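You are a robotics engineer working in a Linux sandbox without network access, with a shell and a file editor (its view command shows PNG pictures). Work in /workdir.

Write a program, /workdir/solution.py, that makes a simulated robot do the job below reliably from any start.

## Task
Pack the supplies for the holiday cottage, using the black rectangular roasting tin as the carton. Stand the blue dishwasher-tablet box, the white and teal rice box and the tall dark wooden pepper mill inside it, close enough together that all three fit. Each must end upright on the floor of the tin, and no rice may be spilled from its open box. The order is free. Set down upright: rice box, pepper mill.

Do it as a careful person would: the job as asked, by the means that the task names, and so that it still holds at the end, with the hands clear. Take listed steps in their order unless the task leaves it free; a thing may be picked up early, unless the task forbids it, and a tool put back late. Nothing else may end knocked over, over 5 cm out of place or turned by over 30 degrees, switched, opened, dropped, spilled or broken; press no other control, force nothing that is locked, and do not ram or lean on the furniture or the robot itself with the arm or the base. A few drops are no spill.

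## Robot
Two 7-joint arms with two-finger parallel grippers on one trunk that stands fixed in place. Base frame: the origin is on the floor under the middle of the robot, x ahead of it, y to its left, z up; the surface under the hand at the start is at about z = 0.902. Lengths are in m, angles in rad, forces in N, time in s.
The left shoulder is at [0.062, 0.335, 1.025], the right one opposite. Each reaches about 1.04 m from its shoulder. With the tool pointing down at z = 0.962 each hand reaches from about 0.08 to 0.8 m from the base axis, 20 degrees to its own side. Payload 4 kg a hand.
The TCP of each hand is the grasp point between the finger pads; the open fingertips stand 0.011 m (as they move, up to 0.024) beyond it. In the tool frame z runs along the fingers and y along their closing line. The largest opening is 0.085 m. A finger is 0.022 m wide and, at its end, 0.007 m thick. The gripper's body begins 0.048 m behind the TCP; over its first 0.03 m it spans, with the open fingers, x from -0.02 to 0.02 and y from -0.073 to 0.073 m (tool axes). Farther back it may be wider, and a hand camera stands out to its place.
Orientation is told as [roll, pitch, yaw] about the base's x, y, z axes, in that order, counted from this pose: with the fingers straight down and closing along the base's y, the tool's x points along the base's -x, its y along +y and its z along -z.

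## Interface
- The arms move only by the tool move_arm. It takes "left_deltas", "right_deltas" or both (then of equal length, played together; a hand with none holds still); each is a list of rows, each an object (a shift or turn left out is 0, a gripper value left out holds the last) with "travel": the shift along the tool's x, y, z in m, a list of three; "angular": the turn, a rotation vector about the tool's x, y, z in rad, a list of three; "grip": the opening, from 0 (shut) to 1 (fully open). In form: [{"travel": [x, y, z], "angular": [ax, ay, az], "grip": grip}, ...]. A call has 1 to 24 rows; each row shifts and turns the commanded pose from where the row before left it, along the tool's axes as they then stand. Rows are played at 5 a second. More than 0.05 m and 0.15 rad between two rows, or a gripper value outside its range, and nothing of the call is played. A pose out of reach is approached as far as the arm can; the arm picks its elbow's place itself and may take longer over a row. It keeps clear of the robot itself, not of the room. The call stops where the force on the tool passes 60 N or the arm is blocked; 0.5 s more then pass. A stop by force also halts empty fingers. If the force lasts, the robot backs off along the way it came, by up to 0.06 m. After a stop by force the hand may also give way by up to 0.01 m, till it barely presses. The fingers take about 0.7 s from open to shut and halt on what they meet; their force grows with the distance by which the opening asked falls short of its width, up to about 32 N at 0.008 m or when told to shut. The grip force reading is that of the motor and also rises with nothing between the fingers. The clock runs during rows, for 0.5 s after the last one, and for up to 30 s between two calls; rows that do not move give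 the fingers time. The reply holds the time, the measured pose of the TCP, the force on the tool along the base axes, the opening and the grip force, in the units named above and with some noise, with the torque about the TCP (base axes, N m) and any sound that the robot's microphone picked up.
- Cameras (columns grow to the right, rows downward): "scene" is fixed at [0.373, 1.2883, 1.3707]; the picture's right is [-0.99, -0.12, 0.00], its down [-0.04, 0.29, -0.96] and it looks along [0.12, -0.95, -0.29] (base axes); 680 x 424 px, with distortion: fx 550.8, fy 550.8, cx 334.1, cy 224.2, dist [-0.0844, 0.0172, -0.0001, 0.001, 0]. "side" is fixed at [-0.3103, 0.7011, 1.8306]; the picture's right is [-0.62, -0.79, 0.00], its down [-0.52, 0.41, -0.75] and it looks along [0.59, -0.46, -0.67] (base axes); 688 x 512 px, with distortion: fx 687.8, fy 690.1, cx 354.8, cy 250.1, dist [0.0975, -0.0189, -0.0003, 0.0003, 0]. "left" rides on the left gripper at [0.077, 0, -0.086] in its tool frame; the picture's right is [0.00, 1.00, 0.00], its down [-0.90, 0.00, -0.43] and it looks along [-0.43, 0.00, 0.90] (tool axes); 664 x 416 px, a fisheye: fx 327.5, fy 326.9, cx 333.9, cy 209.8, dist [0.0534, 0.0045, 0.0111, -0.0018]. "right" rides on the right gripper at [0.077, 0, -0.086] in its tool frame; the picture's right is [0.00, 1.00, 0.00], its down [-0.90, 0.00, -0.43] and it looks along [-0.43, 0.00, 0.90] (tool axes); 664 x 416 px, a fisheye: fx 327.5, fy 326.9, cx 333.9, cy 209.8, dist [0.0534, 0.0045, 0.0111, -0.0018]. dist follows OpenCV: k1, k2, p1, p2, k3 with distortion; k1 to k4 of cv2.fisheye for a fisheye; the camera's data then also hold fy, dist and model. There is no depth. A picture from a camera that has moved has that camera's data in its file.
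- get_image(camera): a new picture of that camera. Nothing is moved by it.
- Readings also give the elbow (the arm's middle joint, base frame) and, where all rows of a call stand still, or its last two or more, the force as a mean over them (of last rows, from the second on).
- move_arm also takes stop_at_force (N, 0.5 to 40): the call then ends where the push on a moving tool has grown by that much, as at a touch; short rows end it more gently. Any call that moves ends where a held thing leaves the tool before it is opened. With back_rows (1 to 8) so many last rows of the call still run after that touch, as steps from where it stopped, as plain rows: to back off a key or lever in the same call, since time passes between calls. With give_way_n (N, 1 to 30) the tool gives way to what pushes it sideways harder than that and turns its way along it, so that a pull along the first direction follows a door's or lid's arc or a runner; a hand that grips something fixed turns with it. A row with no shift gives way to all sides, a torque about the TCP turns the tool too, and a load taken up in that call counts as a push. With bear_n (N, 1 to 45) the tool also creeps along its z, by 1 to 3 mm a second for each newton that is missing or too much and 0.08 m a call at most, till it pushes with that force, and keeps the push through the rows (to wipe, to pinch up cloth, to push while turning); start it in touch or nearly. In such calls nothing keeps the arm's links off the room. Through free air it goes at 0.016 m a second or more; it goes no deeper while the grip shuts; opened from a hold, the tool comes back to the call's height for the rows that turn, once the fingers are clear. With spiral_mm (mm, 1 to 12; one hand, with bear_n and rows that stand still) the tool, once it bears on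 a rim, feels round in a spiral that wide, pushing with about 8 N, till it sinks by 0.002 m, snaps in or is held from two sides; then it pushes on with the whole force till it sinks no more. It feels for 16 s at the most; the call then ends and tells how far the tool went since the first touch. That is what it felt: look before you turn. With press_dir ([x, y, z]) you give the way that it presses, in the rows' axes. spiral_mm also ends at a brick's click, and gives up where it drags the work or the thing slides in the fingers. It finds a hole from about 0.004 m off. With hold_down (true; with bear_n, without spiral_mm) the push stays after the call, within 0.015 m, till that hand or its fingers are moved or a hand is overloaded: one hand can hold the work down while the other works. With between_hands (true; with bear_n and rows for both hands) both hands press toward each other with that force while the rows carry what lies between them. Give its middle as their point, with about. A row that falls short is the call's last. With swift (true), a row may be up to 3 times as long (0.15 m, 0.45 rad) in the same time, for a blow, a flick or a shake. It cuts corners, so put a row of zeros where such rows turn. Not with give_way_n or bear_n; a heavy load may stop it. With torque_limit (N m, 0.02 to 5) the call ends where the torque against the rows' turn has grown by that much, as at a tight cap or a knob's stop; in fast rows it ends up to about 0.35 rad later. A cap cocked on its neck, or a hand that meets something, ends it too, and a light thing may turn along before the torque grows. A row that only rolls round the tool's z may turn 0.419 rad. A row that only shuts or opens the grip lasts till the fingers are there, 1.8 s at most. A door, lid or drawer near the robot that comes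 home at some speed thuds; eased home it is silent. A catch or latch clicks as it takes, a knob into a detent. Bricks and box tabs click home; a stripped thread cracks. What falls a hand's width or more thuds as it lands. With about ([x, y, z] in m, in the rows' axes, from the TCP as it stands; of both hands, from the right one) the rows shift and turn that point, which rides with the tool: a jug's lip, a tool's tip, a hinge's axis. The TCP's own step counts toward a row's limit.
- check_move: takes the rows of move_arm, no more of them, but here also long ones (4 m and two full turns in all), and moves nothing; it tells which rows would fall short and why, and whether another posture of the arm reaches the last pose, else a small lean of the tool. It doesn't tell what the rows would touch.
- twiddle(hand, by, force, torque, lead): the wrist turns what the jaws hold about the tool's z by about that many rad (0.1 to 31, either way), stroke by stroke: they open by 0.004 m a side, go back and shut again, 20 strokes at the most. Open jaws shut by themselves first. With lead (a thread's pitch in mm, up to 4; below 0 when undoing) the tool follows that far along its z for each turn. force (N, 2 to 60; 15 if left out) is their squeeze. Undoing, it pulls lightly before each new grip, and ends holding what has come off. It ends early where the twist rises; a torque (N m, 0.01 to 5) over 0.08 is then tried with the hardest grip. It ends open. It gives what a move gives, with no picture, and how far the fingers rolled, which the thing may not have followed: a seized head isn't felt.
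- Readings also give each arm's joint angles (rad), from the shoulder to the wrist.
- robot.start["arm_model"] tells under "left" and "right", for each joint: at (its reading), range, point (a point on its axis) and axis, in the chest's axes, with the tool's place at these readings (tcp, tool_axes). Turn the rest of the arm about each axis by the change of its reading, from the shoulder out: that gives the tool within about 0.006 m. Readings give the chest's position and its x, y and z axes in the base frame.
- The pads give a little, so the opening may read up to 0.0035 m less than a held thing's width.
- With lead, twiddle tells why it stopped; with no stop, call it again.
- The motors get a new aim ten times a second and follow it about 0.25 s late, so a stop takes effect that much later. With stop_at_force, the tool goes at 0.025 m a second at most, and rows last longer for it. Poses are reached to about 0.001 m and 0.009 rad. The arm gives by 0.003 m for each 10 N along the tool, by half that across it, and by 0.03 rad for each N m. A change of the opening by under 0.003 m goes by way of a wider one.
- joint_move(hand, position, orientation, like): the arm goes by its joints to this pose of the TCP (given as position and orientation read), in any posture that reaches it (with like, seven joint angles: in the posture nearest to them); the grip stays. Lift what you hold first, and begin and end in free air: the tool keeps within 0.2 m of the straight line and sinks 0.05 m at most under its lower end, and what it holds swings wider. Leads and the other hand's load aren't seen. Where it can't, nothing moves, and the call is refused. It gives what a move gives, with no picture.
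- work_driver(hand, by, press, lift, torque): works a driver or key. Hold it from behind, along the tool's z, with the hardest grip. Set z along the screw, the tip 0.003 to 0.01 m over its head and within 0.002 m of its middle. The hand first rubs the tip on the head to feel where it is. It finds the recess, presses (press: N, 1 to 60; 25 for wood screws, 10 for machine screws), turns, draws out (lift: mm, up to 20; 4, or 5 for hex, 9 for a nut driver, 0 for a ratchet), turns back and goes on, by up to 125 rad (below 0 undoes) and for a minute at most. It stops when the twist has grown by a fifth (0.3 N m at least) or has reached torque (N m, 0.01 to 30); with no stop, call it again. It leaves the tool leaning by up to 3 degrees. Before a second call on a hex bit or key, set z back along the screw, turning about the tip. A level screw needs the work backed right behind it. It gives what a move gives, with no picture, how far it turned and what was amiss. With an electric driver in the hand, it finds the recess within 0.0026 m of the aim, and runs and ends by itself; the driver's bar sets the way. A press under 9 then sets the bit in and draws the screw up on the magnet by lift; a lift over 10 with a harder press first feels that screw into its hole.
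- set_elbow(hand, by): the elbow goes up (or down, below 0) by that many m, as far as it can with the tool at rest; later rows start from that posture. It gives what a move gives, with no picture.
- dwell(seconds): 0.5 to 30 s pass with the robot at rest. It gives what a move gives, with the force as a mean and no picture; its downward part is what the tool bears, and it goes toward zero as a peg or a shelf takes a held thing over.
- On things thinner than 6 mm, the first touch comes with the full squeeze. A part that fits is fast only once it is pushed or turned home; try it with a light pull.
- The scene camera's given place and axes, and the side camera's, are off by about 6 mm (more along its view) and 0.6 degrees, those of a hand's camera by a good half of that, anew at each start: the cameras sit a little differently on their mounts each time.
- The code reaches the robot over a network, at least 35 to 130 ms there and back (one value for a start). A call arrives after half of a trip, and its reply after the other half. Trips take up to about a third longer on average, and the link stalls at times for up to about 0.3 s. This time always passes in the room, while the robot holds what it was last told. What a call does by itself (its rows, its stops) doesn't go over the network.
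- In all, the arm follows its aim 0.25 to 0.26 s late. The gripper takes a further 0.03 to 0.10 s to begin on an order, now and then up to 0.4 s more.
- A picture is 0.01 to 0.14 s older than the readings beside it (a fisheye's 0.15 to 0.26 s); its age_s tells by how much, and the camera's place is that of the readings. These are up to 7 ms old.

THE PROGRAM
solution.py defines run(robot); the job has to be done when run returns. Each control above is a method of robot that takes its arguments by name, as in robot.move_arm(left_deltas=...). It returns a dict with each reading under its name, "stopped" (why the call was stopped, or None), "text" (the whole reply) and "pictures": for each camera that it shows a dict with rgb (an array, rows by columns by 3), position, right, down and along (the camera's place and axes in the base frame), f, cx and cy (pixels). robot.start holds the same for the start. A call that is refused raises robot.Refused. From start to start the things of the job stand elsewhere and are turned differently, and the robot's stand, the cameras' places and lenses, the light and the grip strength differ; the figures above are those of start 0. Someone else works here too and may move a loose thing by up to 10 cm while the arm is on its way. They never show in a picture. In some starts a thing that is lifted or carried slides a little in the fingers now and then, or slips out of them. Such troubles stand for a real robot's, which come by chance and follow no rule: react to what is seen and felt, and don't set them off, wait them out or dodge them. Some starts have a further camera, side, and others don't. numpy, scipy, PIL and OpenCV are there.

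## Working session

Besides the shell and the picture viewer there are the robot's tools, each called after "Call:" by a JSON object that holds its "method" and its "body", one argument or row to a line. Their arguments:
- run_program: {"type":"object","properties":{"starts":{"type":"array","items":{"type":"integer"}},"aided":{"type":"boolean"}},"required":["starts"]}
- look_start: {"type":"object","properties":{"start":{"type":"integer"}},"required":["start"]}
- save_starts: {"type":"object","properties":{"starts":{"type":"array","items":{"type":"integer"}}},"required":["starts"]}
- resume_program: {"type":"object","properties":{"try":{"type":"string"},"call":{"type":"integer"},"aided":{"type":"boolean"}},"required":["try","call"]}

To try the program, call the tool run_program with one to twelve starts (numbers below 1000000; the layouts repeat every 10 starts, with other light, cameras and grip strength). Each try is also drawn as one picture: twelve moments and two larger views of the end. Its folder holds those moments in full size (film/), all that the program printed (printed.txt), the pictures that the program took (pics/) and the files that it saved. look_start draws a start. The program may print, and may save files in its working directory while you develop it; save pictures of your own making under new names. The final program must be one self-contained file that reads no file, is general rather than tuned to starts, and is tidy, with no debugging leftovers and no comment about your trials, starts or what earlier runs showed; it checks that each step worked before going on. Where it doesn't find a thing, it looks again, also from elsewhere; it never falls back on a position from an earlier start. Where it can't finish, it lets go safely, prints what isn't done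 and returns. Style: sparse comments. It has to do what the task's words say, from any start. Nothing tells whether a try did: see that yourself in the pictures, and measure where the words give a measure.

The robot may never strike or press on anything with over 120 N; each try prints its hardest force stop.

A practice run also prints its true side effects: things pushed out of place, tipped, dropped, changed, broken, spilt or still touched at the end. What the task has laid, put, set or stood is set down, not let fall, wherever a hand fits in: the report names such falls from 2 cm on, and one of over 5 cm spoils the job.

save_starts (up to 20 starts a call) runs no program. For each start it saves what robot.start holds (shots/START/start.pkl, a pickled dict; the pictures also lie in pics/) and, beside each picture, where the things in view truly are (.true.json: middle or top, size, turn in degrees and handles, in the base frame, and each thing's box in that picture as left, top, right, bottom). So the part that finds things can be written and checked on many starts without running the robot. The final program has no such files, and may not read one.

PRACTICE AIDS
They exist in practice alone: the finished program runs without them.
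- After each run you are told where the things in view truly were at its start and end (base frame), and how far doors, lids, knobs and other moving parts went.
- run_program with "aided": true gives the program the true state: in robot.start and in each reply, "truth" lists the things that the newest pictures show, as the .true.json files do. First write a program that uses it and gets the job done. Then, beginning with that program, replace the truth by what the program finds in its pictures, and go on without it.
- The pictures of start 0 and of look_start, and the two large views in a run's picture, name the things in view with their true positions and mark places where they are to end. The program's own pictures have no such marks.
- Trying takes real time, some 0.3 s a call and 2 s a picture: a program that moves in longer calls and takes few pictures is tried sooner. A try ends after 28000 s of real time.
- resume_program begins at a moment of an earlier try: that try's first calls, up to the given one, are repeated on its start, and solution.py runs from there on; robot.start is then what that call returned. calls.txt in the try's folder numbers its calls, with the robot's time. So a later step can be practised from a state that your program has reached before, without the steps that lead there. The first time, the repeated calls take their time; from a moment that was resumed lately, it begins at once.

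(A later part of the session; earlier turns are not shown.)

```bash
cd /workdir && wc -l main.py && cat main.py
```

```text
898 main.py
"""Stands the tablet box, the rice box and the pepper mill in the roasting tin.

The right arm brings each box to the front ledge of the sink; the left arm does the packing.
A spot is [x, y, z, yaw, pitch, roll]. A thing's spot is the middle of its top. A hand's spot is its TCP,
with x toward its camera and z back along the fingers. A grasp is a hand's spot in the frame of a thing.
"""
import contextlib
import copy
import functools
import itertools

import cv2
import numpy as np
from scipy.optimize import least_squares
from scipy.spatial.transform import Rotation as Rot

JAWS, WRIST = 0.085, 0.31
TRAVEL_Z = 1.27
CAMERA, CAMERA_TILT = np.array([0.077, 0, 0.086]), 0.445
TOOL_AXES, HOME_AXES = np.diag([1.0, -1, -1]), np.diag([-1.0, 1, -1])
STANDING = (0.02, 0.02, 0.003, 0.2, 1e-4, 1e-4)
UNSEEN, POOR_FIT, FAIR_FIT, GOOD_FIT, SURE_FIT = -1, 0.45, 0.7, 0.8, 0.9


class Stuck(Exception):
    pass


# Geometry

def unit(angle):
    return np.array([np.cos(angle), np.sin(angle)])


def wrap(angle, around=0.0, period=2 * np.pi):
    return (angle - around + period / 2) % period - period / 2 + around


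def spot_of(x=0.0, y=0.0, z=0.0, yaw=0.0, pitch=0.0, roll=0.0):
    return np.array([x, y, z, yaw, pitch, roll], float)


def turn_of(spot):
    return Rot.from_euler('ZYX', spot[3:]).as_matrix()


def placed(spot, points):
    return spot[:3] + points @ turn_of(spot).T


def compose(frame, spot):
    return np.r_[placed(frame, spot[:3]), Rot.from_matrix(turn_of(frame) @ turn_of(spot)).as_euler('ZYX')]


def inverse(spot):
    return np.r_[-spot[:3] @ turn_of(spot), Rot.from_matrix(turn_of(spot).T).as_euler('ZYX')]


def relative(frame, spot):
    return compose(inverse(frame), spot)


def raised(spot, by):
    return spot + spot_of(z=by)


def at_height(spot, z):
    return raised(spot, z - spot[2])


def levelled(spot):
    return spot_of(*spot[:4])


def facing(spot, yaw):
    """The spot or its half turn, whichever is nearer to the yaw."""
    return spot_of(*spot[:3], wrap(spot[3], yaw, np.pi))


def apart(a, b):
    return np.linalg.norm(a[:2] - b[:2])


def unlike(a, b):
    """The distance between two spots, with a radian of turn counted as 0.1 m."""
    return np.linalg.norm(relative(a, b) * np.repeat([1, 0.1], 3))


def rounded(length, width, corner):
    """Points on the four sides of a rounded rectangle, and their outward normals."""
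    points, out = np.zeros((2, 4, 15, 3))
    for k in range(4):
        far, straight = np.roll([length / 2 - corner, width / 2 - corner], k)
        along = np.linspace(-1, 1, 15) * (straight + 0.6 * corner)
        flat = np.clip(along, -straight, straight)
        out[k, :, :2] = unit(k * np.pi / 2 + (along - flat) / corner).T
        points[k, :, :2] = far * unit(k * np.pi / 2) + np.outer(flat, unit((k + 1) * np.pi / 2))
    return points + corner * out, out


def finger_parts(opening):
    """Corners, in the hand's frame, of convex pieces that cover the fingers."""
    y = opening / 2
    tip = 0.0306 - np.sqrt(0.0572 ** 2 - (y - 0.005) ** 2)
    pad = [(y, tip), (y + 0.008, tip), (y + 0.016, tip + 0.032), (y + 0.016, tip + 0.046), (y, tip + 0.046)]
    link = [(y + 0.001, tip + 0.04), (y + 0.032, tip + 0.044), (y + 0.036, tip + 0.058), (y + 0.036, 0.09),
            (0.005, 0.09), (0.005, 0.075)]
    return [np.array([(x, side * b, c) for x in (-half, half) for b, c in shape])
            for side in (-1, 1) for shape, half in ((pad, 0.0115), (link, 0.02))]


PALM = np.array(list(itertools.product((0, 0.034), (-0.04, 0, 0.04), (0.063, 0.075))))


# Pictures

class View:
    """A hand-camera picture. All views of a hand share one mount: the camera's error in place and turn."""

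    def __init__(self, picture, mount, hand, cast):
        self.mount, self.hand = mount, hand
        self.given = np.array(picture['position']), np.array([picture[k] for k in ('right', 'down', 'along')])
        self.focal, self.centre = np.array([picture['f'], picture['fy']]), np.array([picture['cx'], picture['cy']])
        self.lens = [*picture['dist'][::-1], 1]
        self.colour = cv2.GaussianBlur(np.float32(picture['rgb'] / cast), (0, 0), 0.7)
        self.colour /= max(np.percentile(self.colour, 92, axis=(0, 1)).mean(), 1)
        self.free = np.pad(np.ones(np.subtract(self.colour.shape[:2], 8), np.float32), 4)

    def without(self, solids):
        """The same view, less whatever these convex solids hide."""
        view, hidden = copy.copy(self), np.zeros(self.free.shape, np.uint8)
        for corners in solids:
            cv2.fillConvexPoly(hidden, cv2.convexHull(self.project(corners).astype(np.int32)), 1)
        view.free = self.free * (1 - cv2.dilate(hidden, np.ones((9, 9), np.uint8)))
        return view

    def frame(self, mount=None):
        mount = self.mount if mount is None else mount
        place, rows = self.given
        return place + mount[:3] @ rows, Rot.from_rotvec(mount[3:]).as_matrix() @ rows

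    def project(self, points):
        place, rows = self.frame()
        q = (points - place) @ rows.T
        radius = np.maximum(np.hypot(q[..., 0], q[..., 1]), 1e-9)
        angle = np.minimum(np.arctan2(radius, q[..., 2]), 1.4)
        return self.centre + self.focal * q[..., :2] * (angle * np.polyval(self.lens, angle ** 2) / radius)[..., None]

    def rays(self, pixels):
        q = (pixels - self.centre) / self.focal
        angle = bent = np.linalg.norm(q, axis=-1, keepdims=True) + 1e-9
        for _ in range(12):
            angle = bent / np.polyval(self.lens, angle ** 2)
        return np.concatenate([q / bent * np.sin(angle), np.cos(angle)], -1)

    def colours(self, pixels):
        """Colours at these pixels, the channel first."""
        return np.moveaxis(sample(self.colour, pixels), -1, 0).copy()


def colour_cast(rgb):
    """The colour of the whitest things in the picture."""
    least = rgb.min(-1)
    colour = np.median(rgb[least >= np.percentile(least, 90)], 0) + 1
    return colour / colour.mean()


def sample(image, pixels):
    flat = pixels.reshape(-1, 2).astype(np.float32)
    padded = np.pad(flat, ((0, -len(flat) % 256), (0, 0))).reshape(-1, 256, 2)
    values = cv2.remap(image, padded, None, cv2.INTER_LINEAR, borderValue=0)
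    return values.reshape(-1, *image.shape[2:])[:len(flat)].reshape(pixels.shape[:-1] + image.shape[2:])


def share(views, points, test):
    """The mean of a colour test over the views and over the points' last axis, as far as they are in view."""
    pixels = [view.project(points) for view in views]
    seen = np.array([sample(view.free, at) for view, at in zip(views, pixels)])
    passed = seen * [test(view.colours(at)) for view, at in zip(views, pixels)]
    return passed.sum((0, -1)) / (seen.sum((0, -1)) + 0.1)


def ramp(value, zero, one):
    return np.clip((value - zero) / (one - zero), 0, 1)


def dull(colour):
    warmth = colour[0] - colour[2]
    return ramp(warmth, 0.26, 0.17) * ramp(warmth, -0.2, -0.12) * ramp(colour.mean(0), 0.95, 0.75)


def dark(colour):
    return ramp(colour.max(0), 0.65, 0.45)


def wooden(colour):
    return ramp((colour[0] - colour[2]) / (colour[0] + colour[2] + 0.01), 0.09, 0.17)


def white(colour):
    return (1 - wooden(colour)) * ramp(colour.min(0), 0.4, 0.6)


def contrast(change, tint):
    """The strength of a change of colour; one toward the given tint counts most."""
    other = np.maximum(0.35 * abs(change).max(0), 0.6 * abs(change[0] - change[2]))
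    return np.maximum(np.tensordot(np.float32(tint), change, 1), other)


def level_grid(spot, reach, cell):
    ticks = np.arange(-reach, reach, cell)
    x, y = np.meshgrid(spot[0] + ticks, spot[1] + ticks, indexing='ij')
    return np.dstack([x, y, np.full_like(x, spot[2])])


def peaks(score):
    score = score.astype(np.float32)
    tops = np.argwhere((score == cv2.dilate(score, np.ones((7, 7), np.uint8))) & (score > 0))
    return [tuple(i) for i in tops[np.argsort(-score[tuple(tops.T)])[:12]]]


def calibrate(views):
    """Sets the views' mount so that the rays to matching features meet. False if too few match."""
    sift, features, pairs = cv2.SIFT_create(contrastThreshold=0.012), [], []
    for view in views:
        grey = np.uint8(np.clip(230 * view.colour.mean(-1) ** 0.7, 0, 255))
        points, codes = sift.detectAndCompute(grey, view.free.astype(np.uint8))
        if len(points) > 10:
            features.append((view, view.rays(np.array([p.pt for p in points])), codes))
    for (a, rays_a, codes_a), (b, rays_b, codes_b) in itertools.combinations(features, 2):
        found = [(m.queryIdx, m.trainIdx) for m, n in cv2.BFMatcher().knnMatch(codes_a, codes_b, k=2)
                 if m.distance < 0.75 * n.distance]
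        if found and np.linalg.norm(a.given[0] - b.given[0]) > 0.03:
            i, j = np.array(found).T
            pairs.append((a, b, rays_a[i], rays_b[j]))
    if not pairs:
        return False

    def misses(mount):
        out = []
        for a, b, u, v in pairs:
            (place_a, rows_a), (place_b, rows_b) = a.frame(mount), b.frame(mount)
            u, v, base = u @ rows_a, v @ rows_b, place_b - place_a
            nu, nv = np.cross(u, base), np.cross(v, base)
            out.append((nu * v).sum(1) / np.sqrt((nu ** 2 + nv ** 2).sum(1)) * a.focal[0])
        return np.concatenate(out)

    mount, spread = np.zeros(6), np.repeat([0.003, 0.006], 3)
    for limit in (8, 3, 1.5, 1):
        near = abs(misses(mount)) < limit
        mount = least_squares(lambda m: np.r_[misses(m)[near] * 3 / limit, 0.7 * m / spread], mount,
                              loss='soft_l1', x_scale=spread).x
    if near.sum() < 100:
        return False
    views[0].mount[:] = mount
    return True


# Things

class Solid:
    def __init__(self, name, length, width, height, corner):
        self.name, self.length, self.width, self.height, self.corner = name, length, width, height, corner
        self.footprint = rounded(length, width, corner)[0].reshape(-1, 3)
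        self.hull = np.vstack([self.footprint, self.footprint - [0, 0, height]])

    def distance(self, spot, points):
        """Level distances from the footprint; below 0 inside it."""
        local = abs((points - spot[:3]) @ turn_of(spot))[..., :2]
        beyond = local - [self.length / 2 - self.corner, self.width / 2 - self.corner]
        return np.linalg.norm(np.maximum(beyond, 0), axis=-1) + np.minimum(beyond.max(-1), 0) - self.corner


class Vessel(Solid):
    """An open box or tin, known by the size of its dull opening."""
    loose = (0.01, 0.003, 0.01, 0.02, 0.05, 0.01)

    def __init__(self, name, size, opening, tint):
        super().__init__(name, *size)
        self.tint = tint
        self.rim, self.out = rounded(*opening)
        self.inner = self.rim - 0.005 * self.out

    def outline(self, spot, view):
        """Points of each side, points 1 mm along from them, and points 1 mm to the bright side."""
        return placed(spot, self.rim + 0.001 * np.stack([0 * self.out, np.cross([0, 0, 1], self.out), self.out]))

    def likeness(self, views, spot):
        return share(views, placed(spot, self.inner.reshape(-1, 3)), dull)

    def guesses(self, views, near, reach, cell=0.0025):
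        grid, angles = level_grid(near, reach + self.length / 2, cell), np.radians(np.arange(0, 360, 5))
        edge, inside, total = np.full((72, *grid.shape[:2]), 0.05, np.float32), 0.15, 0.2
        for view in views:
            pixels = view.project(grid)
            flat = np.array([cv2.GaussianBlur(channel, (0, 0), 0.8) for channel in view.colours(pixels)])
            seen = cv2.erode(sample(view.free, pixels), np.ones((5, 5), np.uint8))
            dx, dy = np.gradient(np.log(flat + 0.04), axis=(1, 2))
            for layer, (c, s) in zip(edge, np.float32(unit(angles).T)):
                rise = contrast(c * dx + s * dy, self.tint) - contrast(abs(c * dy - s * dx), self.tint)
                layer += seen * ramp(rise, 0, 0.2)
            inside, total = inside + seen * dull(flat), total + seen
        edge, inside = edge / total, inside / total

        def mean(image, yaw, points):
            steps = np.round(placed(spot_of(yaw=yaw), points)[:, :2] / cell).astype(int)
            return sum(np.roll(image, -step, (0, 1)) for step in steps) / len(steps)

        scores = np.ones((36, *grid.shape[:2]), np.float32)
        for i, k in itertools.product(range(36), range(4)):
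            scores[i] *= 0.15 + mean(edge[(i + 18 * k) % 72], angles[i], self.rim[k, 1::2])
            scores[i] *= 0.1 + mean(inside, angles[i], self.inner[k, 1::4])
        within = np.linalg.norm(grid - near[:3], axis=-1) < reach
        return [spot_of(*grid[i, j], wrap(angles[scores[:, i, j].argmax()], near[3], np.pi))
                for i, j in peaks(scores.max(0) * within)]


class Mill(Solid):
    """Known by the bright knob on its tall dark body."""
    loose, tint = (0.01, 0.003, 0.01, 1e-4, 0.04, 1e-4), (1, 0, 0)
    crown = np.array([[*(0.013 * unit(a)), -0.012] for a in np.arange(8) * np.pi / 4])
    body = np.vstack([crown, [[0, 0, z] for z in np.linspace(-0.06, -0.16, 6)]])

    def outline(self, spot, view):
        ray = spot[:3] - view.frame()[0]
        ray /= np.linalg.norm(ray)
        across = np.cross(ray + 0.2 * turn_of(view.hand)[:, 0], [0, 0, 1])
        across /= np.linalg.norm(across)

        def arc(depth, radius, half_height, facing, bright):
            up = facing * np.cross(across, ray) * np.hypot(ray[2], half_height / radius * np.hypot(*ray[:2]))
            c, s = unit(np.linspace(-1.4, 1.4, 15))[..., None]
            out, along = c * up + s * across, c * across - s * up
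            return placed(spot, [0, 0, -depth]) + radius * out + 0.001 * np.stack([0 * out, along, bright * out])

        knob = [arc(0, 0.0052, 0.0024, facing, -1) for facing in (1, -1)]
        return np.stack([*knob, arc(0.017, 0.022, 0.0135, 1, 1)], 1)

    def likeness(self, views, spot):
        knob = share(views, placed(spot, self.crown * [0.2, 0.2, 0]), lambda colour: ramp(colour.min(0), 0.25, 0.45))
        return min(share(views, placed(spot, self.body), dark), knob + 0.3)

    def guesses(self, views, near, reach):
        grid, score, total = level_grid(near, reach, 0.0025), -2.3, 0.5
        for view in views:
            pixels = view.project(grid)
            knob = cv2.blur(np.clip(view.colours(pixels).min(0) - 0.3, 0, 0.4), (3, 3))
            body = np.mean([dark(view.colours(view.project(grid + point))) for point in self.body], 0)
            seen = sample(view.free, pixels)
            score, total = score + seen * np.log(0.01 + knob * body ** 2), total + seen
        return [spot_of(*grid[i], near[3]) for i in peaks(np.exp(score / total))]


TABLETS = Vessel('tablet box', (0.15, 0.07, 0.177, 0.002), (0.1397, 0.0552, 0.008), (0, 0, 1))
RICE = Vessel('rice box', (0.115, 0.047, 0.172, 0.002), (0.1042, 0.0344, 0.007), (0, 0, 1))
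MILL = Mill('pepper mill', 0.054, 0.054, 0.2185, 0.027)
TIN = Vessel('roasting tin', (0.294, 0.2, 0.067, 0.036), (0.2945, 0.1985, 0.036), (2, 0, -2))
< truncated lines 360-624 >
... the things from above, and from other sides until all are found."""
        missing, views = list(things), []
        for aside, back in ((0, 0), (0, 0.2), (0.7, 0.1), (-0.7, 0.1), (1.2, 0), (-1.2, 0), (0, 0.35)):
            self.arm.travel(self.arm.viewpoint(np.mean([self.spots[t] for t in missing], 0), aside, back))
            views.append(self.arm.look()[0])
            missing = [t for t in missing if not self.update(t, views[-2:], 0.11 + 0.03 * len(views))]
            if not missing:
                return
        raise Stuck(f'lost sight of the {missing[0].name}')

    def in_tin(self, thing):
        return thing is not self.held and TIN.distance(self.spots[TIN], self.spots[thing][:3]) < 0

    def contents(self):
        return [thing for thing in SLOTS if self.in_tin(thing)]

    def slot(self, thing):
        """The thing's place in the tin, shifted a little to keep clear of the walls and of the other things."""
        tin = self.spots[TIN]
        planned = {t: compose(tin, spot_of(u, v, t.height - TIN_DEPTH, yaw)) for t, (u, v, yaw) in SLOTS.items()}
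        others = [(t, self.spots[t] if self.in_tin(t) else planned[t]) for t in SLOTS if t is not thing]

        def merit(spot):
            wall = -TIN_FLOOR.distance(tin, placed(spot, thing.footprint)).max()
            return min(0.008, wall, *[gap(thing, spot, *other) for other in others]) - 0.2 * apart(spot, planned[thing])

        shifts = np.array(list(itertools.product(*[np.linspace(-0.006, 0.006, 13)] * 2, [0]))) @ turn_of(tin).T
        return max((planned[thing] + spot_of(*shift) for shift in shifts), key=merit)

    def packed(self, thing):
        """Whether its top is where it would be, standing upright on the floor of the tin at its slot."""
        spot, slot = self.spots[thing], self.slot(thing)
        straight = thing is MILL or abs(wrap(spot[3] - slot[3], 0, np.pi)) < 0.08
        return straight and apart(spot, slot) < 0.009 and abs(spot[2] - slot[2]) < 0.011

    def goal(self, thing, start):
        """The slot, faced so that the hand turns little from the start, and forward rather than back."""
        return facing(self.slot(thing), 0.6 * self.left.unwound(start)[3])

    def on_ledge(self, box, y, yaw):
        return compose(self.ledge, spot_of(0, y - self.ledge[1], box.height, yaw))

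    def partner(self, box):
        return TABLETS if box is RICE else RICE

    def route(self, box):
        """The cost and the spots of a level way to the ledge, and along it, that keeps clear of the other box.

        It also stays off the dish rack, by going no farther to the right than the boxes stood.
        """
        start, other, options = self.spots[box], self.partner(box), []
        yaw = wrap(np.pi / 2, wrap(start[3] - self.ledge[3]), np.pi)
        end = self.on_ledge(box, self.ledge[1], yaw)
        self.verge = min(self.verge, *[placed(self.spots[t], t.footprint)[:, 1].min() for t in (box, other)])
        for aside, bearing, onward in itertools.product((0.03, 0.08, 0.13), np.radians(range(90, 196, 15)),
                                                        (0, 0.05, 0.12, 0.24)):
            clear = at_height(start + spot_of(*(aside * unit(bearing))), end[2])
            front = self.on_ledge(box, min(clear[1] + onward, end[1]), yaw)
            clear[3] = wrap(start[3], front[3])
            path = [np.r_[start[:3], clear[3:]], clear, front, end]
            spots = np.vstack([np.linspace(a, b, 9)[1:] for a, b in zip(path, path[1:])])
            swept = np.array([placed(spot, box.footprint) for spot in spots])
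            room = min(other.distance(self.spots[other], points).min() + max(0, 0.025 - 0.3 * apart(spot, start))
                       for spot, points in zip(spots, swept))
            cost = 40 * max(0, 0.03 - room) + 10 * max(0, self.verge - 0.005 - swept[..., 1].min())
            options.append((cost + aside + front[1] - start[1], path[1:]))
        return min(options, key=lambda option: option[0])

    def box_grasp(self, arm, box):
        """The cost, the box's spot as the hand faces it, the grasp and the opening of the best grasp from above."""
        other, options = self.partner(box), []
        for flip, lean, depth, along, slack in itertools.product(
                (0, np.pi), (0.2, 0.35, 0.08), (0.032, 0.025, 0.018, 0.012), (0, -0.018, 0.018, -0.035, 0.035),
                (0.015, 0.009)):
            spot, grasp = self.spots[box] + spot_of(yaw=flip), spot_of(along, 0, -depth, 0, -lean)
            cost = 20 * (0.032 - depth) + 8 * abs(along) + 15 * (0.015 - slack) + 0.5 * abs(lean - 0.2)
            cost += 0.1 * (1 - np.cos(spot[3] - arm.bearing(spot)))
            # The far end has to stay in the camera's view, to tell how the box sits in the fingers.
            cost += 9 * (box.length / 2 - along > 0.08)
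            cost += sum(np.linalg.norm(relative(compose(spot, grasp), hand) * [50, 50, 50, 1, 0, 0]) < 0.5
                        for hand in self.blocked)
            options.append([cost, spot, grasp, box.width + slack])
        goal, best = functools.cache(lambda yaw: self.goal(box, spot_of(*self.spots[box][:3], yaw))), None
        for option in sorted(options, key=lambda option: option[0]):
            if best and option[0] > best[0]:
                break
            spots = [option[1], goal(option[1][3])] if arm is self.left else [option[1]]
            hands = [compose(spot, option[2]) for spot in spots]
            room = min(finger_room(hand, opening, other, self.spots[other])
                       for hand in hands for opening in (option[3], box.width))
            option[0] += 150 * max(0, 0.004 - room) + max(0, 0.5 - min(map(arm.margin, hands)))
            best = option if not best or option[0] < best[0] else best
        return best

    def mill_grasp(self):
        """The mill is taken by its head, from the front, with the hand leaning enough to lift it high."""
        misses = sum(apart(hand, self.spots[MILL]) < 0.02 for hand in self.blocked)
        heading = self.slot(MILL)[3] if self.in_tin(MILL) else self.ledge[3] + (0, 0.4, -0.4)[misses % 3]
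        spot = spot_of(*self.spots[MILL][:3], heading)
        grasps = [spot_of(z=-0.045, pitch=-lean) for lean in np.arange(0.75, 1.2, 0.05)]
        return spot, max(grasps, key=lambda g: min(self.left.margin(raised(compose(spot, g), 0.15)), 0.8)), 0.062

    def pick(self, thing, spot, grasp, opening):
        """False if the thing has moved, the way down is blocked or the fingers do not close on it."""
        arm, (width, bite) = self.arm, GRIPS[thing]
        self.spots[thing] = spot
        hover = grasp + (spot_of(-0.03, 0, 0.08) if thing is MILL else spot_of(z=0.035 - grasp[2]))
        arm.travel(compose(spot, hover))
        clear = arm.go(arm.reachable(compose(spot, hover)), step=0.005, opening=opening, touch=5)
        if clear and not self.update(thing, arm.look()[:1]):
            return False
        spot = self.spots[thing]
        hand = arm.reachable(compose(spot, grasp))
        if clear and thing is not MILL:
            arm.go(arm.reachable(raised(hand, 0.024 - grasp[2])), step=0.01)
        if not (clear and arm.go(hand, step=0.004, touch=3)):
            if thing is MILL or arm.spot[2] > spot[2] - 0.015:
                self.blocked.append(compose(spot, grasp))
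                return False
            arm.go(raised(arm.spot, 0.004))
        arm.grip(width - bite)
        holding = arm.holding() and abs(arm.opening - width) < 0.005
        self.grasp = self.first_grasp = relative(spot, arm.spot) * [1, 0, 1, 0, 1, 0]
        score, seen = fit(arm.look()[1:], thing, compose(arm.spot, inverse(self.grasp)), thing.loose)
        self.first_seen = relative(seen, arm.spot)
        if not holding or score < POOR_FIT or apart(seen, spot) > 0.01:
            arm.grip(opening)
            return False
        self.held = thing
        return True

    def carry(self, *path):
        """Takes the held thing through the spots and sees how it then sits in the fingers.

        Gives the view from there; None if the thing is gone or has not got there.
        """
        arm, thing = self.arm, self.held
        arrived = arm.go(*[arm.reachable(compose(spot, self.grasp)) for spot in path], step=0.02, turn=0.11)
        self.spots[thing] = compose(arm.spot, inverse(self.grasp))
        if not arm.holding():
            self.spots[thing] = at_height(levelled(self.spots[thing]), self.ledge[2] - 0.004 + thing.height)
            self.held = None
            arm.grip(GRIPS[thing][0] + 0.015)
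            return None
        view, close = arm.look()
        guesses = [raised(self.spots[thing], -drop) for drop in (0, 0.008, 0.016, 0.024)]
        score, seen = best_fit([close], thing, guesses, thing.loose)
        if score > POOR_FIT:
            change = self.first_grasp + relative(seen, arm.spot) - self.first_seen - self.grasp
            self.grasp = self.grasp + change * [1, 0, 1, 0, score > SURE_FIT and abs(change[4]) > 0.025, 0]
            self.spots[thing] = compose(arm.spot, inverse(self.grasp))
        return view if arrived else None

    def carry_low(self, *path, slack=0.012):
        """Carries just above a surface. None too if the thing has slid so far that it must be taken afresh."""
        view = self.carry(*[raised(spot, 0.02) for spot in path])
        slide = self.grasp - self.first_grasp
        return view if np.linalg.norm(slide[:3]) < slack and abs(slide[4]) < 0.08 else None

    def lower(self, spot):
        """Lowers the held thing onto the spot until it touches. Tells how far above the spot that was."""
        arm, hand = self.arm, compose(spot, self.grasp)
        if arm.spot[2] < hand[2] + 0.025 or arm.go(arm.reachable(raised(hand, 0.018)), step=0.005, touch=3):
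            arm.go(arm.reachable(raised(hand, -0.025)), step=0.0025, touch=3)
        return arm.spot[2] - hand[2]

    def release(self):
        arm, thing = self.arm, self.held
        self.spots[thing], self.held = levelled(compose(arm.spot, inverse(self.grasp))), None
        arm.grip(GRIPS[thing][0] + 0.011)
        arm.go(arm.reachable(raised(arm.spot, 0.075)), step=0.012)

    def let_go(self):
        """Sets whatever is held down where it is."""
        if self.held:
            spot = levelled(self.spots[self.held])
            self.lower(at_height(spot, min(spot[2], self.ledge[2] + self.held.height)))
            self.release()

    def to_ledge(self, box):
        if self.pick(box, *self.box_grasp(self.right, box)[1:]):
            clear, front, end = self.route(box)[1]
            view = self.carry_low(at_height(self.spots[box], end[2]))
            if view and not self.has_moved(self.partner(box), view) and self.carry_low(clear, front):
                self.carry_low(end)

    def to_tin(self, thing):
        inside = self.in_tin(thing)
        if not self.pick(thing, *(self.mill_grasp() if thing is MILL else self.box_grasp(self.left, thing)[1:])):
            return
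        start = self.spots[thing]
        goal = self.goal(thing, start)
        if not self.carry_low(start, slack=0.006):
            return
        if inside:
            self.carry_low(goal)
        elif thing is MILL:
            self.enter(thing, start, goal)
        else:
            start = facing(self.on_ledge(thing, min(self.spots[TIN][1] - 0.23, 0.15), np.pi / 2), start[3])
            if self.carry_low(start, slack=0.006):
                self.enter(thing, start, goal)

    def enter(self, thing, start, goal):
        """Takes the thing over the rim from its own side and down to its goal, or else back to the start."""
        above = at_height(goal, self.spots[TIN][2] + 0.025 + thing.height)
        gate = above + spot_of(*turn_of(self.spots[TIN]) @ GATES[thing])
        way, landmark = [at_height(start, above[2])], TIN
        if thing is MILL:
            # It comes up and straight out from among the things at the back of the counter.
            way = [raised(start, 0.15) - spot_of(out) for out in (0, np.clip(start[0] - gate[0] - 0.03, 0, 0.13))]
            landmark = TABLETS
        if not self.carry(way[0]):
            return
        for leg in ([*way[1:], gate], [above]):
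            view = self.carry(*leg)
            if not view or self.has_moved(landmark, view):
                break
        else:
            if self.lower(goal) < 0.008:
                return self.release()
            self.carry(above)
        if self.held:
            self.carry(gate, *way[::-1])

    def pack(self, thing):
        for _ in range(14):
            far = thing is not MILL and self.spots[thing][1] < self.ledge[1] - 0.1
            self.use(self.right if far else self.left)
            if far:
                self.locate(thing, *[t for t in [self.partner(thing)] if self.spots[t][1] < 0.1])
            else:
                self.locate(*self.contents(), TIN)
                if self.packed(thing):
                    return
                if not self.in_tin(thing):
                    self.locate(thing)
            if far == (thing is not MILL and self.spots[thing][1] < self.ledge[1] - 0.1):
                (self.to_ledge if far else self.to_tin)(thing)
                self.let_go()
                if not self.in_tin(thing):
                    self.locate(thing)
        raise Stuck(f'could not get the {thing.name} into its place')

    def run(self):
        self.left.unfold()
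        self.right.unfold()
        self.survey(self.left, [TIN, MILL], spot_of(0.62, 0.42, 0.902), [
            [(0.45, 0.36, 0, 0.44), (0.5, 0.5, -1, 0.44), (0.5, 0.32, 0.8, 0.5), (0.6, 0.44, 0, 0.9),
             (0.56, 0.33, 0.3, 0.8)],
            [(0.36, 0.5, 0.3, 0.5), (0.6, 0.58, -0.4, 0.8), (0.52, 0.2, 0.5, 0.7)]])
        self.survey(self.right, [RICE, TABLETS], spot_of(0.58, -0.25, self.spots[TIN][2] - TIN.height), [
            [(0.45, -0.22, 0, 0.44), (0.57, -0.33, 0, 0.44), (0.56, -0.2, -1, 0.5), (0.45, -0.33, 0.9, 0.5),
             (0.38, -0.3, 0, 0.9), (0.36, -0.08, 0.3, 0.5)],
            [(0.5, -0.1, -0.5, 0.7), (0.42, -0.4, 0.3, 0.6), (0.6, -0.26, 0.2, 0.7)]])
        # The rice goes in first unless the tablet box is much easier to get at.
        first = min((RICE, TABLETS), key=lambda box: self.box_grasp(self.right, box)[0] + self.route(box)[0]
                    + 0.3 * (box is TABLETS))
        order = [first, self.partner(first), MILL]
        for thing in order:
            self.pack(thing)
        for thing in order:
            if not self.packed(thing):
                self.pack(thing)


def run(robot):
    job = Job(robot)
    try:
        job.run()
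    except (Stuck, robot.Refused) as trouble:
        print(f'Stopped: {trouble}.')
        job.let_go()
    job.arm.travel(job.arm.rest)
    found = len(job.spots) > len(SLOTS)
    undone = [thing.name for thing in SLOTS if not (found and job.packed(thing))]
    print(f"Not packed: {', '.join(undone)}." if undone else 'All three stand in the tin.')
```

```bash
cd /workdir; cat tr.sh; cat inject.py; cat devtail.py; ls runs | tail -30
```

```text
#!/bin/bash
# tr.sh run from to
awk -v a=${2:-0} -v b=${3:-9999} '$1+0>=a && $1+0<=b' runs/$1/dev.txt | grep -v -E "update|packed \(|locate|-> enter|STOP.*as much as was asked" | sed 's/ -\?0\.000 -\?0\.000\]/]/g; s/  */ /g; s/\b0\.\([0-9][0-9][0-9]\)/.\1/g' | cut -c1-170

# dev only: make beliefs wrong
_S={'todo':[]}
_LAY={0:(.613,-.297),5:(.56,-.233),6:(.529,-.242),8:(.609,-.252),1:(.69,-.259),2:(.642,-.328),3:(.601,-.28),4:(.559,-.276),7:(.647,-.3),9:(.699,-.339)}
_PLAN={
 5:[('first',),('goal',TABLETS,(0,.016)),('goal',RICE,(0,.016))],
 6:[('first',)],
 0:[('pick',RICE,'right',(-.06,0)),('enter',RICE,(.04,.03)),('pick',MILL,'left',(-.05,0)),('goal',MILL,(-.02,0))],
 8:[('hover',RICE,'left',(.03,0)),('hover',TABLETS,'left',(0,.05)),('hover',MILL,'left',(0,.025)),('enter',TABLETS,(-.03,.03)),('enter',MILL,(-.03,.03))],
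}
def _take(*key):
    for e in _S['todo']:
        if e[:len(key)]==key: _S['todo'].remove(e); _p('INJECT',_f(e)); return spot_of(*e[-1])
_sv=Job.survey
def _survey(s,arm,*a):
    _sv(s,arm,*a)
    if arm is s.right:
        k=min(_LAY,key=lambda k:apart(np.array(_LAY[k]),s.spots[TABLETS])); _S['todo']=list(_PLAN.get(k,[])); _S['first']=('first',) in _S['todo']
Job.survey=_survey
_pk=Job.pack
def _pack(s,t):
    if _S.pop('first',False): _pk(s,TABLETS)
    _pk(s,t)
Job.pack=_pack
_pi=Job.pick
def _pick(s,t,spot,*a):
    d=_take('pick',t,s.arm.side); _S['in']=t
    try: return _pi(s,t,spot if d is None else spot+d,*a)
    finally: _S['in']=None
Job.pick=_pick
_up=Job.update
def _update(s,t,*a):
    r=_up(s,t,*a)
    if r and _S.get('in') is t:
        d=_take('hover',t,s.arm.side)
        if d is not None: s.spots[t]=s.spots[t]+d
    return r
Job.update=_update
_en=Job.enter
def _enter(s,t,start,goal):
    d=_take('enter',t)
    if d is not None:
        for x in s.contents()+[TIN]: s.spots[x]=s.spots[x]+d
        goal=goal+d
    d=_take('goal',t)
    return _en(s,t,start,goal if d is None else goal+d)
Job.enter=_enter


import contextlib, pickle, functools, time, traceback
_NAMES={'dishwasher tablet box':TABLETS,'fragrant rice box':RICE,'pepper mill':MILL,'roasting tin':TIN}
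_T={}; _LOG=[]; _depth=[0]; _t=[0]
def _f(x):
    if isinstance(x,np.ndarray): return '['+' '.join(f'{v:.3f}' for v in x.ravel()[:6])+']'
    if isinstance(x,(float,np.floating)): return f'{x:.3f}'
    if isinstance(x,(list,tuple)): return '('+', '.join(map(_f,x))+')'
    if isinstance(x,Solid): return x.name
    if isinstance(x,View): return 'view'
    if isinstance(x,Arm): return x.side
    return str(x)
def _err(thing,s):
    if thing not in _T or s is None: return ''
    t=_T[thing]; a=np.radians(t['yaw']) if thing is not MILL else 0; d=s[:2]-t['centre'][:2]
    return f" ERR u{d@unit(a)*1e3:.1f} v{d@unit(a+np.pi/2)*1e3:.1f} z{(s[2]-thing.height-t['centre'][2]+t['size'][2]/2)*1e3:.1f} a{np.degrees(wrap(s[3]-a,0,np.pi)) if thing is not MILL else 0:.1f} tilt{t['tilt']}"
def _p(*a): print(f'{_t[0]:6.1f}'+'  '*_depth[0],*a)
class _Robot:
    def __init__(s,r): s.r=r; s.start=r.start; s.Refused=r.Refused; s.note(r.start)
    def note(s,r):
        _t[0]=r.get('t',_t[0])
        for t in r.get('truth',[]):
            k=_NAMES.get(t['name'])
            if k and 'centre' in t:
                if k in _T and np.linalg.norm(np.subtract(t['centre'],_T[k]['centre']))>0.004: _p('TRUTH',k.name,t['centre'],t['yaw'],t['tilt'])
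                _T[k]=t
        if r.get('stopped') or 'ound' in r.get('text','') or 'heard' in r.get('text',''): _p('STOP',(r.get('stopped') or '')[:70],[l[:140] for l in r['text'].split('\n') if 'ound' in l or 'heard' in l][:2])
        if 'out of reach' in r.get('text',''): _p('SHORT',[l[55:200] for l in r['text'].split('\n') if 'out of reach' in l])
        s.last=r
        return r
    def __getattr__(s,n): return lambda **k: s.note(getattr(s.r,n)(**k))
def _trace(owner,name,post=None):
    f=getattr(owner,name) if owner else globals()[name]
    @functools.wraps(f)
    def g(*a,**k):
        args=a[1:] if owner else a
        if post is None: _p(name,_f(args),k or '')
        _depth[0]+=1
        try: r=f(*a,**k)
        finally: _depth[0]-=1
        if post: _p(name,post(a,k,r))
        elif r is not None: _p('->',name,_f(r))
        return r
    setattr(owner,name,g) if owner else globals().__setitem__(name,g)
def _look(a,k,r):
    arm=a[0]; _LOG.append(dict(side=arm.side,pic=dict(arm.robot.last['pictures'][arm.side]),spot=arm.spot.copy(),opening=arm.opening,mount=arm.mount,truth={t.name:v for t,v in _T.items()},spots={t.name:v.copy() for t,v in _JOB.spots.items()},held=_JOB.held and _JOB.held.name,t=_t[0]))
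    return f'#{len(_LOG)-1}'
_trace(Arm,'look',_look)
_trace(Arm,'swing',lambda a,k,r:f"J{' '.join(f'{q:.1f}' for q in a[0].joints)} {a[0].robot.last.get('stopped')}")
_trace(Arm,'go',lambda a,k,r:f"{a[0].side} {_f(a[-1])} {k.get('touch') or ''} off {_f((a[0].spot-a[0].unwound(a[-1]))*1000).replace('.000','')[:60] if abs(a[0].spot-a[0].unwound(a[-1]))[:3].max()>0.002 or abs(a[0].spot-a[0].unwound(a[-1]))[3:].max()>0.02 else ''} m{a[0].margin(a[-1]):.1f} F{a[0].robot.last[a[0].side+'_ft_force']} o{a[0].opening} g{a[0].squeeze} J{' '.join(f'{q:.1f}' for q in a[0].robot.last[a[0].side+'_joint angles'])}")
_trace(Arm,'grip',lambda a,k,r:f"{a[1]:.4f} -> o{a[0].opening} g{a[0].squeeze} F{a[0].robot.last[a[0].side+'_ft_force']}")
_fit0=fit; _mute=[0]; _sc=[]
def fit(*a,**k):
    r=_fit0(*a,**k)
    if _mute[0]: _sc.append(round(float(r[0]),2))
    else: _p('fit',f"{a[1].name} {r[0]:.2f} {_f(r[1])}{_err(a[1],r[1])}")
    return r
_best0=best_fit
def best_fit(*a,**k):
    _mute[0]=1; _sc.clear()
    r=_best0(*a,**k); _mute[0]=0
    _p('fit',f"{a[1].name} {r[0]:.2f} {_f(r[1])}{_err(a[1],r[1])}",_sc)
    return r
_trace(None,'calibrate',lambda a,k,r:f"{r} {_f(a[0][0].mount*1000)}")
_trace(None,'find_ledge',lambda a,k,r:_f(r))
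for _n in ('pack','pick','to_tin','to_ledge','locate','lower','release','let_go','enter','update','packed','has_moved'): _trace(Job,_n)
_trace(Job,'box_grasp',lambda a,k,r:f"{a[2].name} {_f(r)}")
_trace(Job,'route',lambda a,k,r:f"{a[1].name} {_f(r)}")
_trace(Job,'carry',lambda a,k,r:f"{'GONE' if r is None else ''} slide {_f((a[0].grasp-a[0].first_grasp)*1000)}")
_init=Job.__init__
def _init2(s,r):
    global _JOB; _JOB=s; _init(s,r)
Job.__init__=_init2
_run=run
def run(robot):
    with open('dev.txt','w') as f, contextlib.redirect_stdout(f):
        try: _run(_Robot(robot))
        except Exception: traceback.print_exc(file=f)
        finally: pickle.dump(_LOG,open('log.pkl','wb'))
    L=open('dev.txt').read().split('\n'); print(*[l for l in L if l.startswith('Stopped')],L[-2][:200],'looks',len(_LOG),'t',_t[0],'picks',sum(' pick (' in l for l in L),'short',sum('SHORT' in l for l in L),'swings',sum(' swing J' in l for l in L),'moved',sum('has_moved True' in l for l in L))
007_start7
007_start8
007_start9
008_start5
009_start21
009_start3
009_start32
009_start44
009_start56
009_start7
010_start32
011_start32
012_start3
012_start32
012_start65
012_start7
014_start117
014_start70
015_start71
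015_start72
015_start73
015_start74
015_start76
015_start77
015_start78
015_start79
017_start80
017_start85
017_start86
017_start88
```

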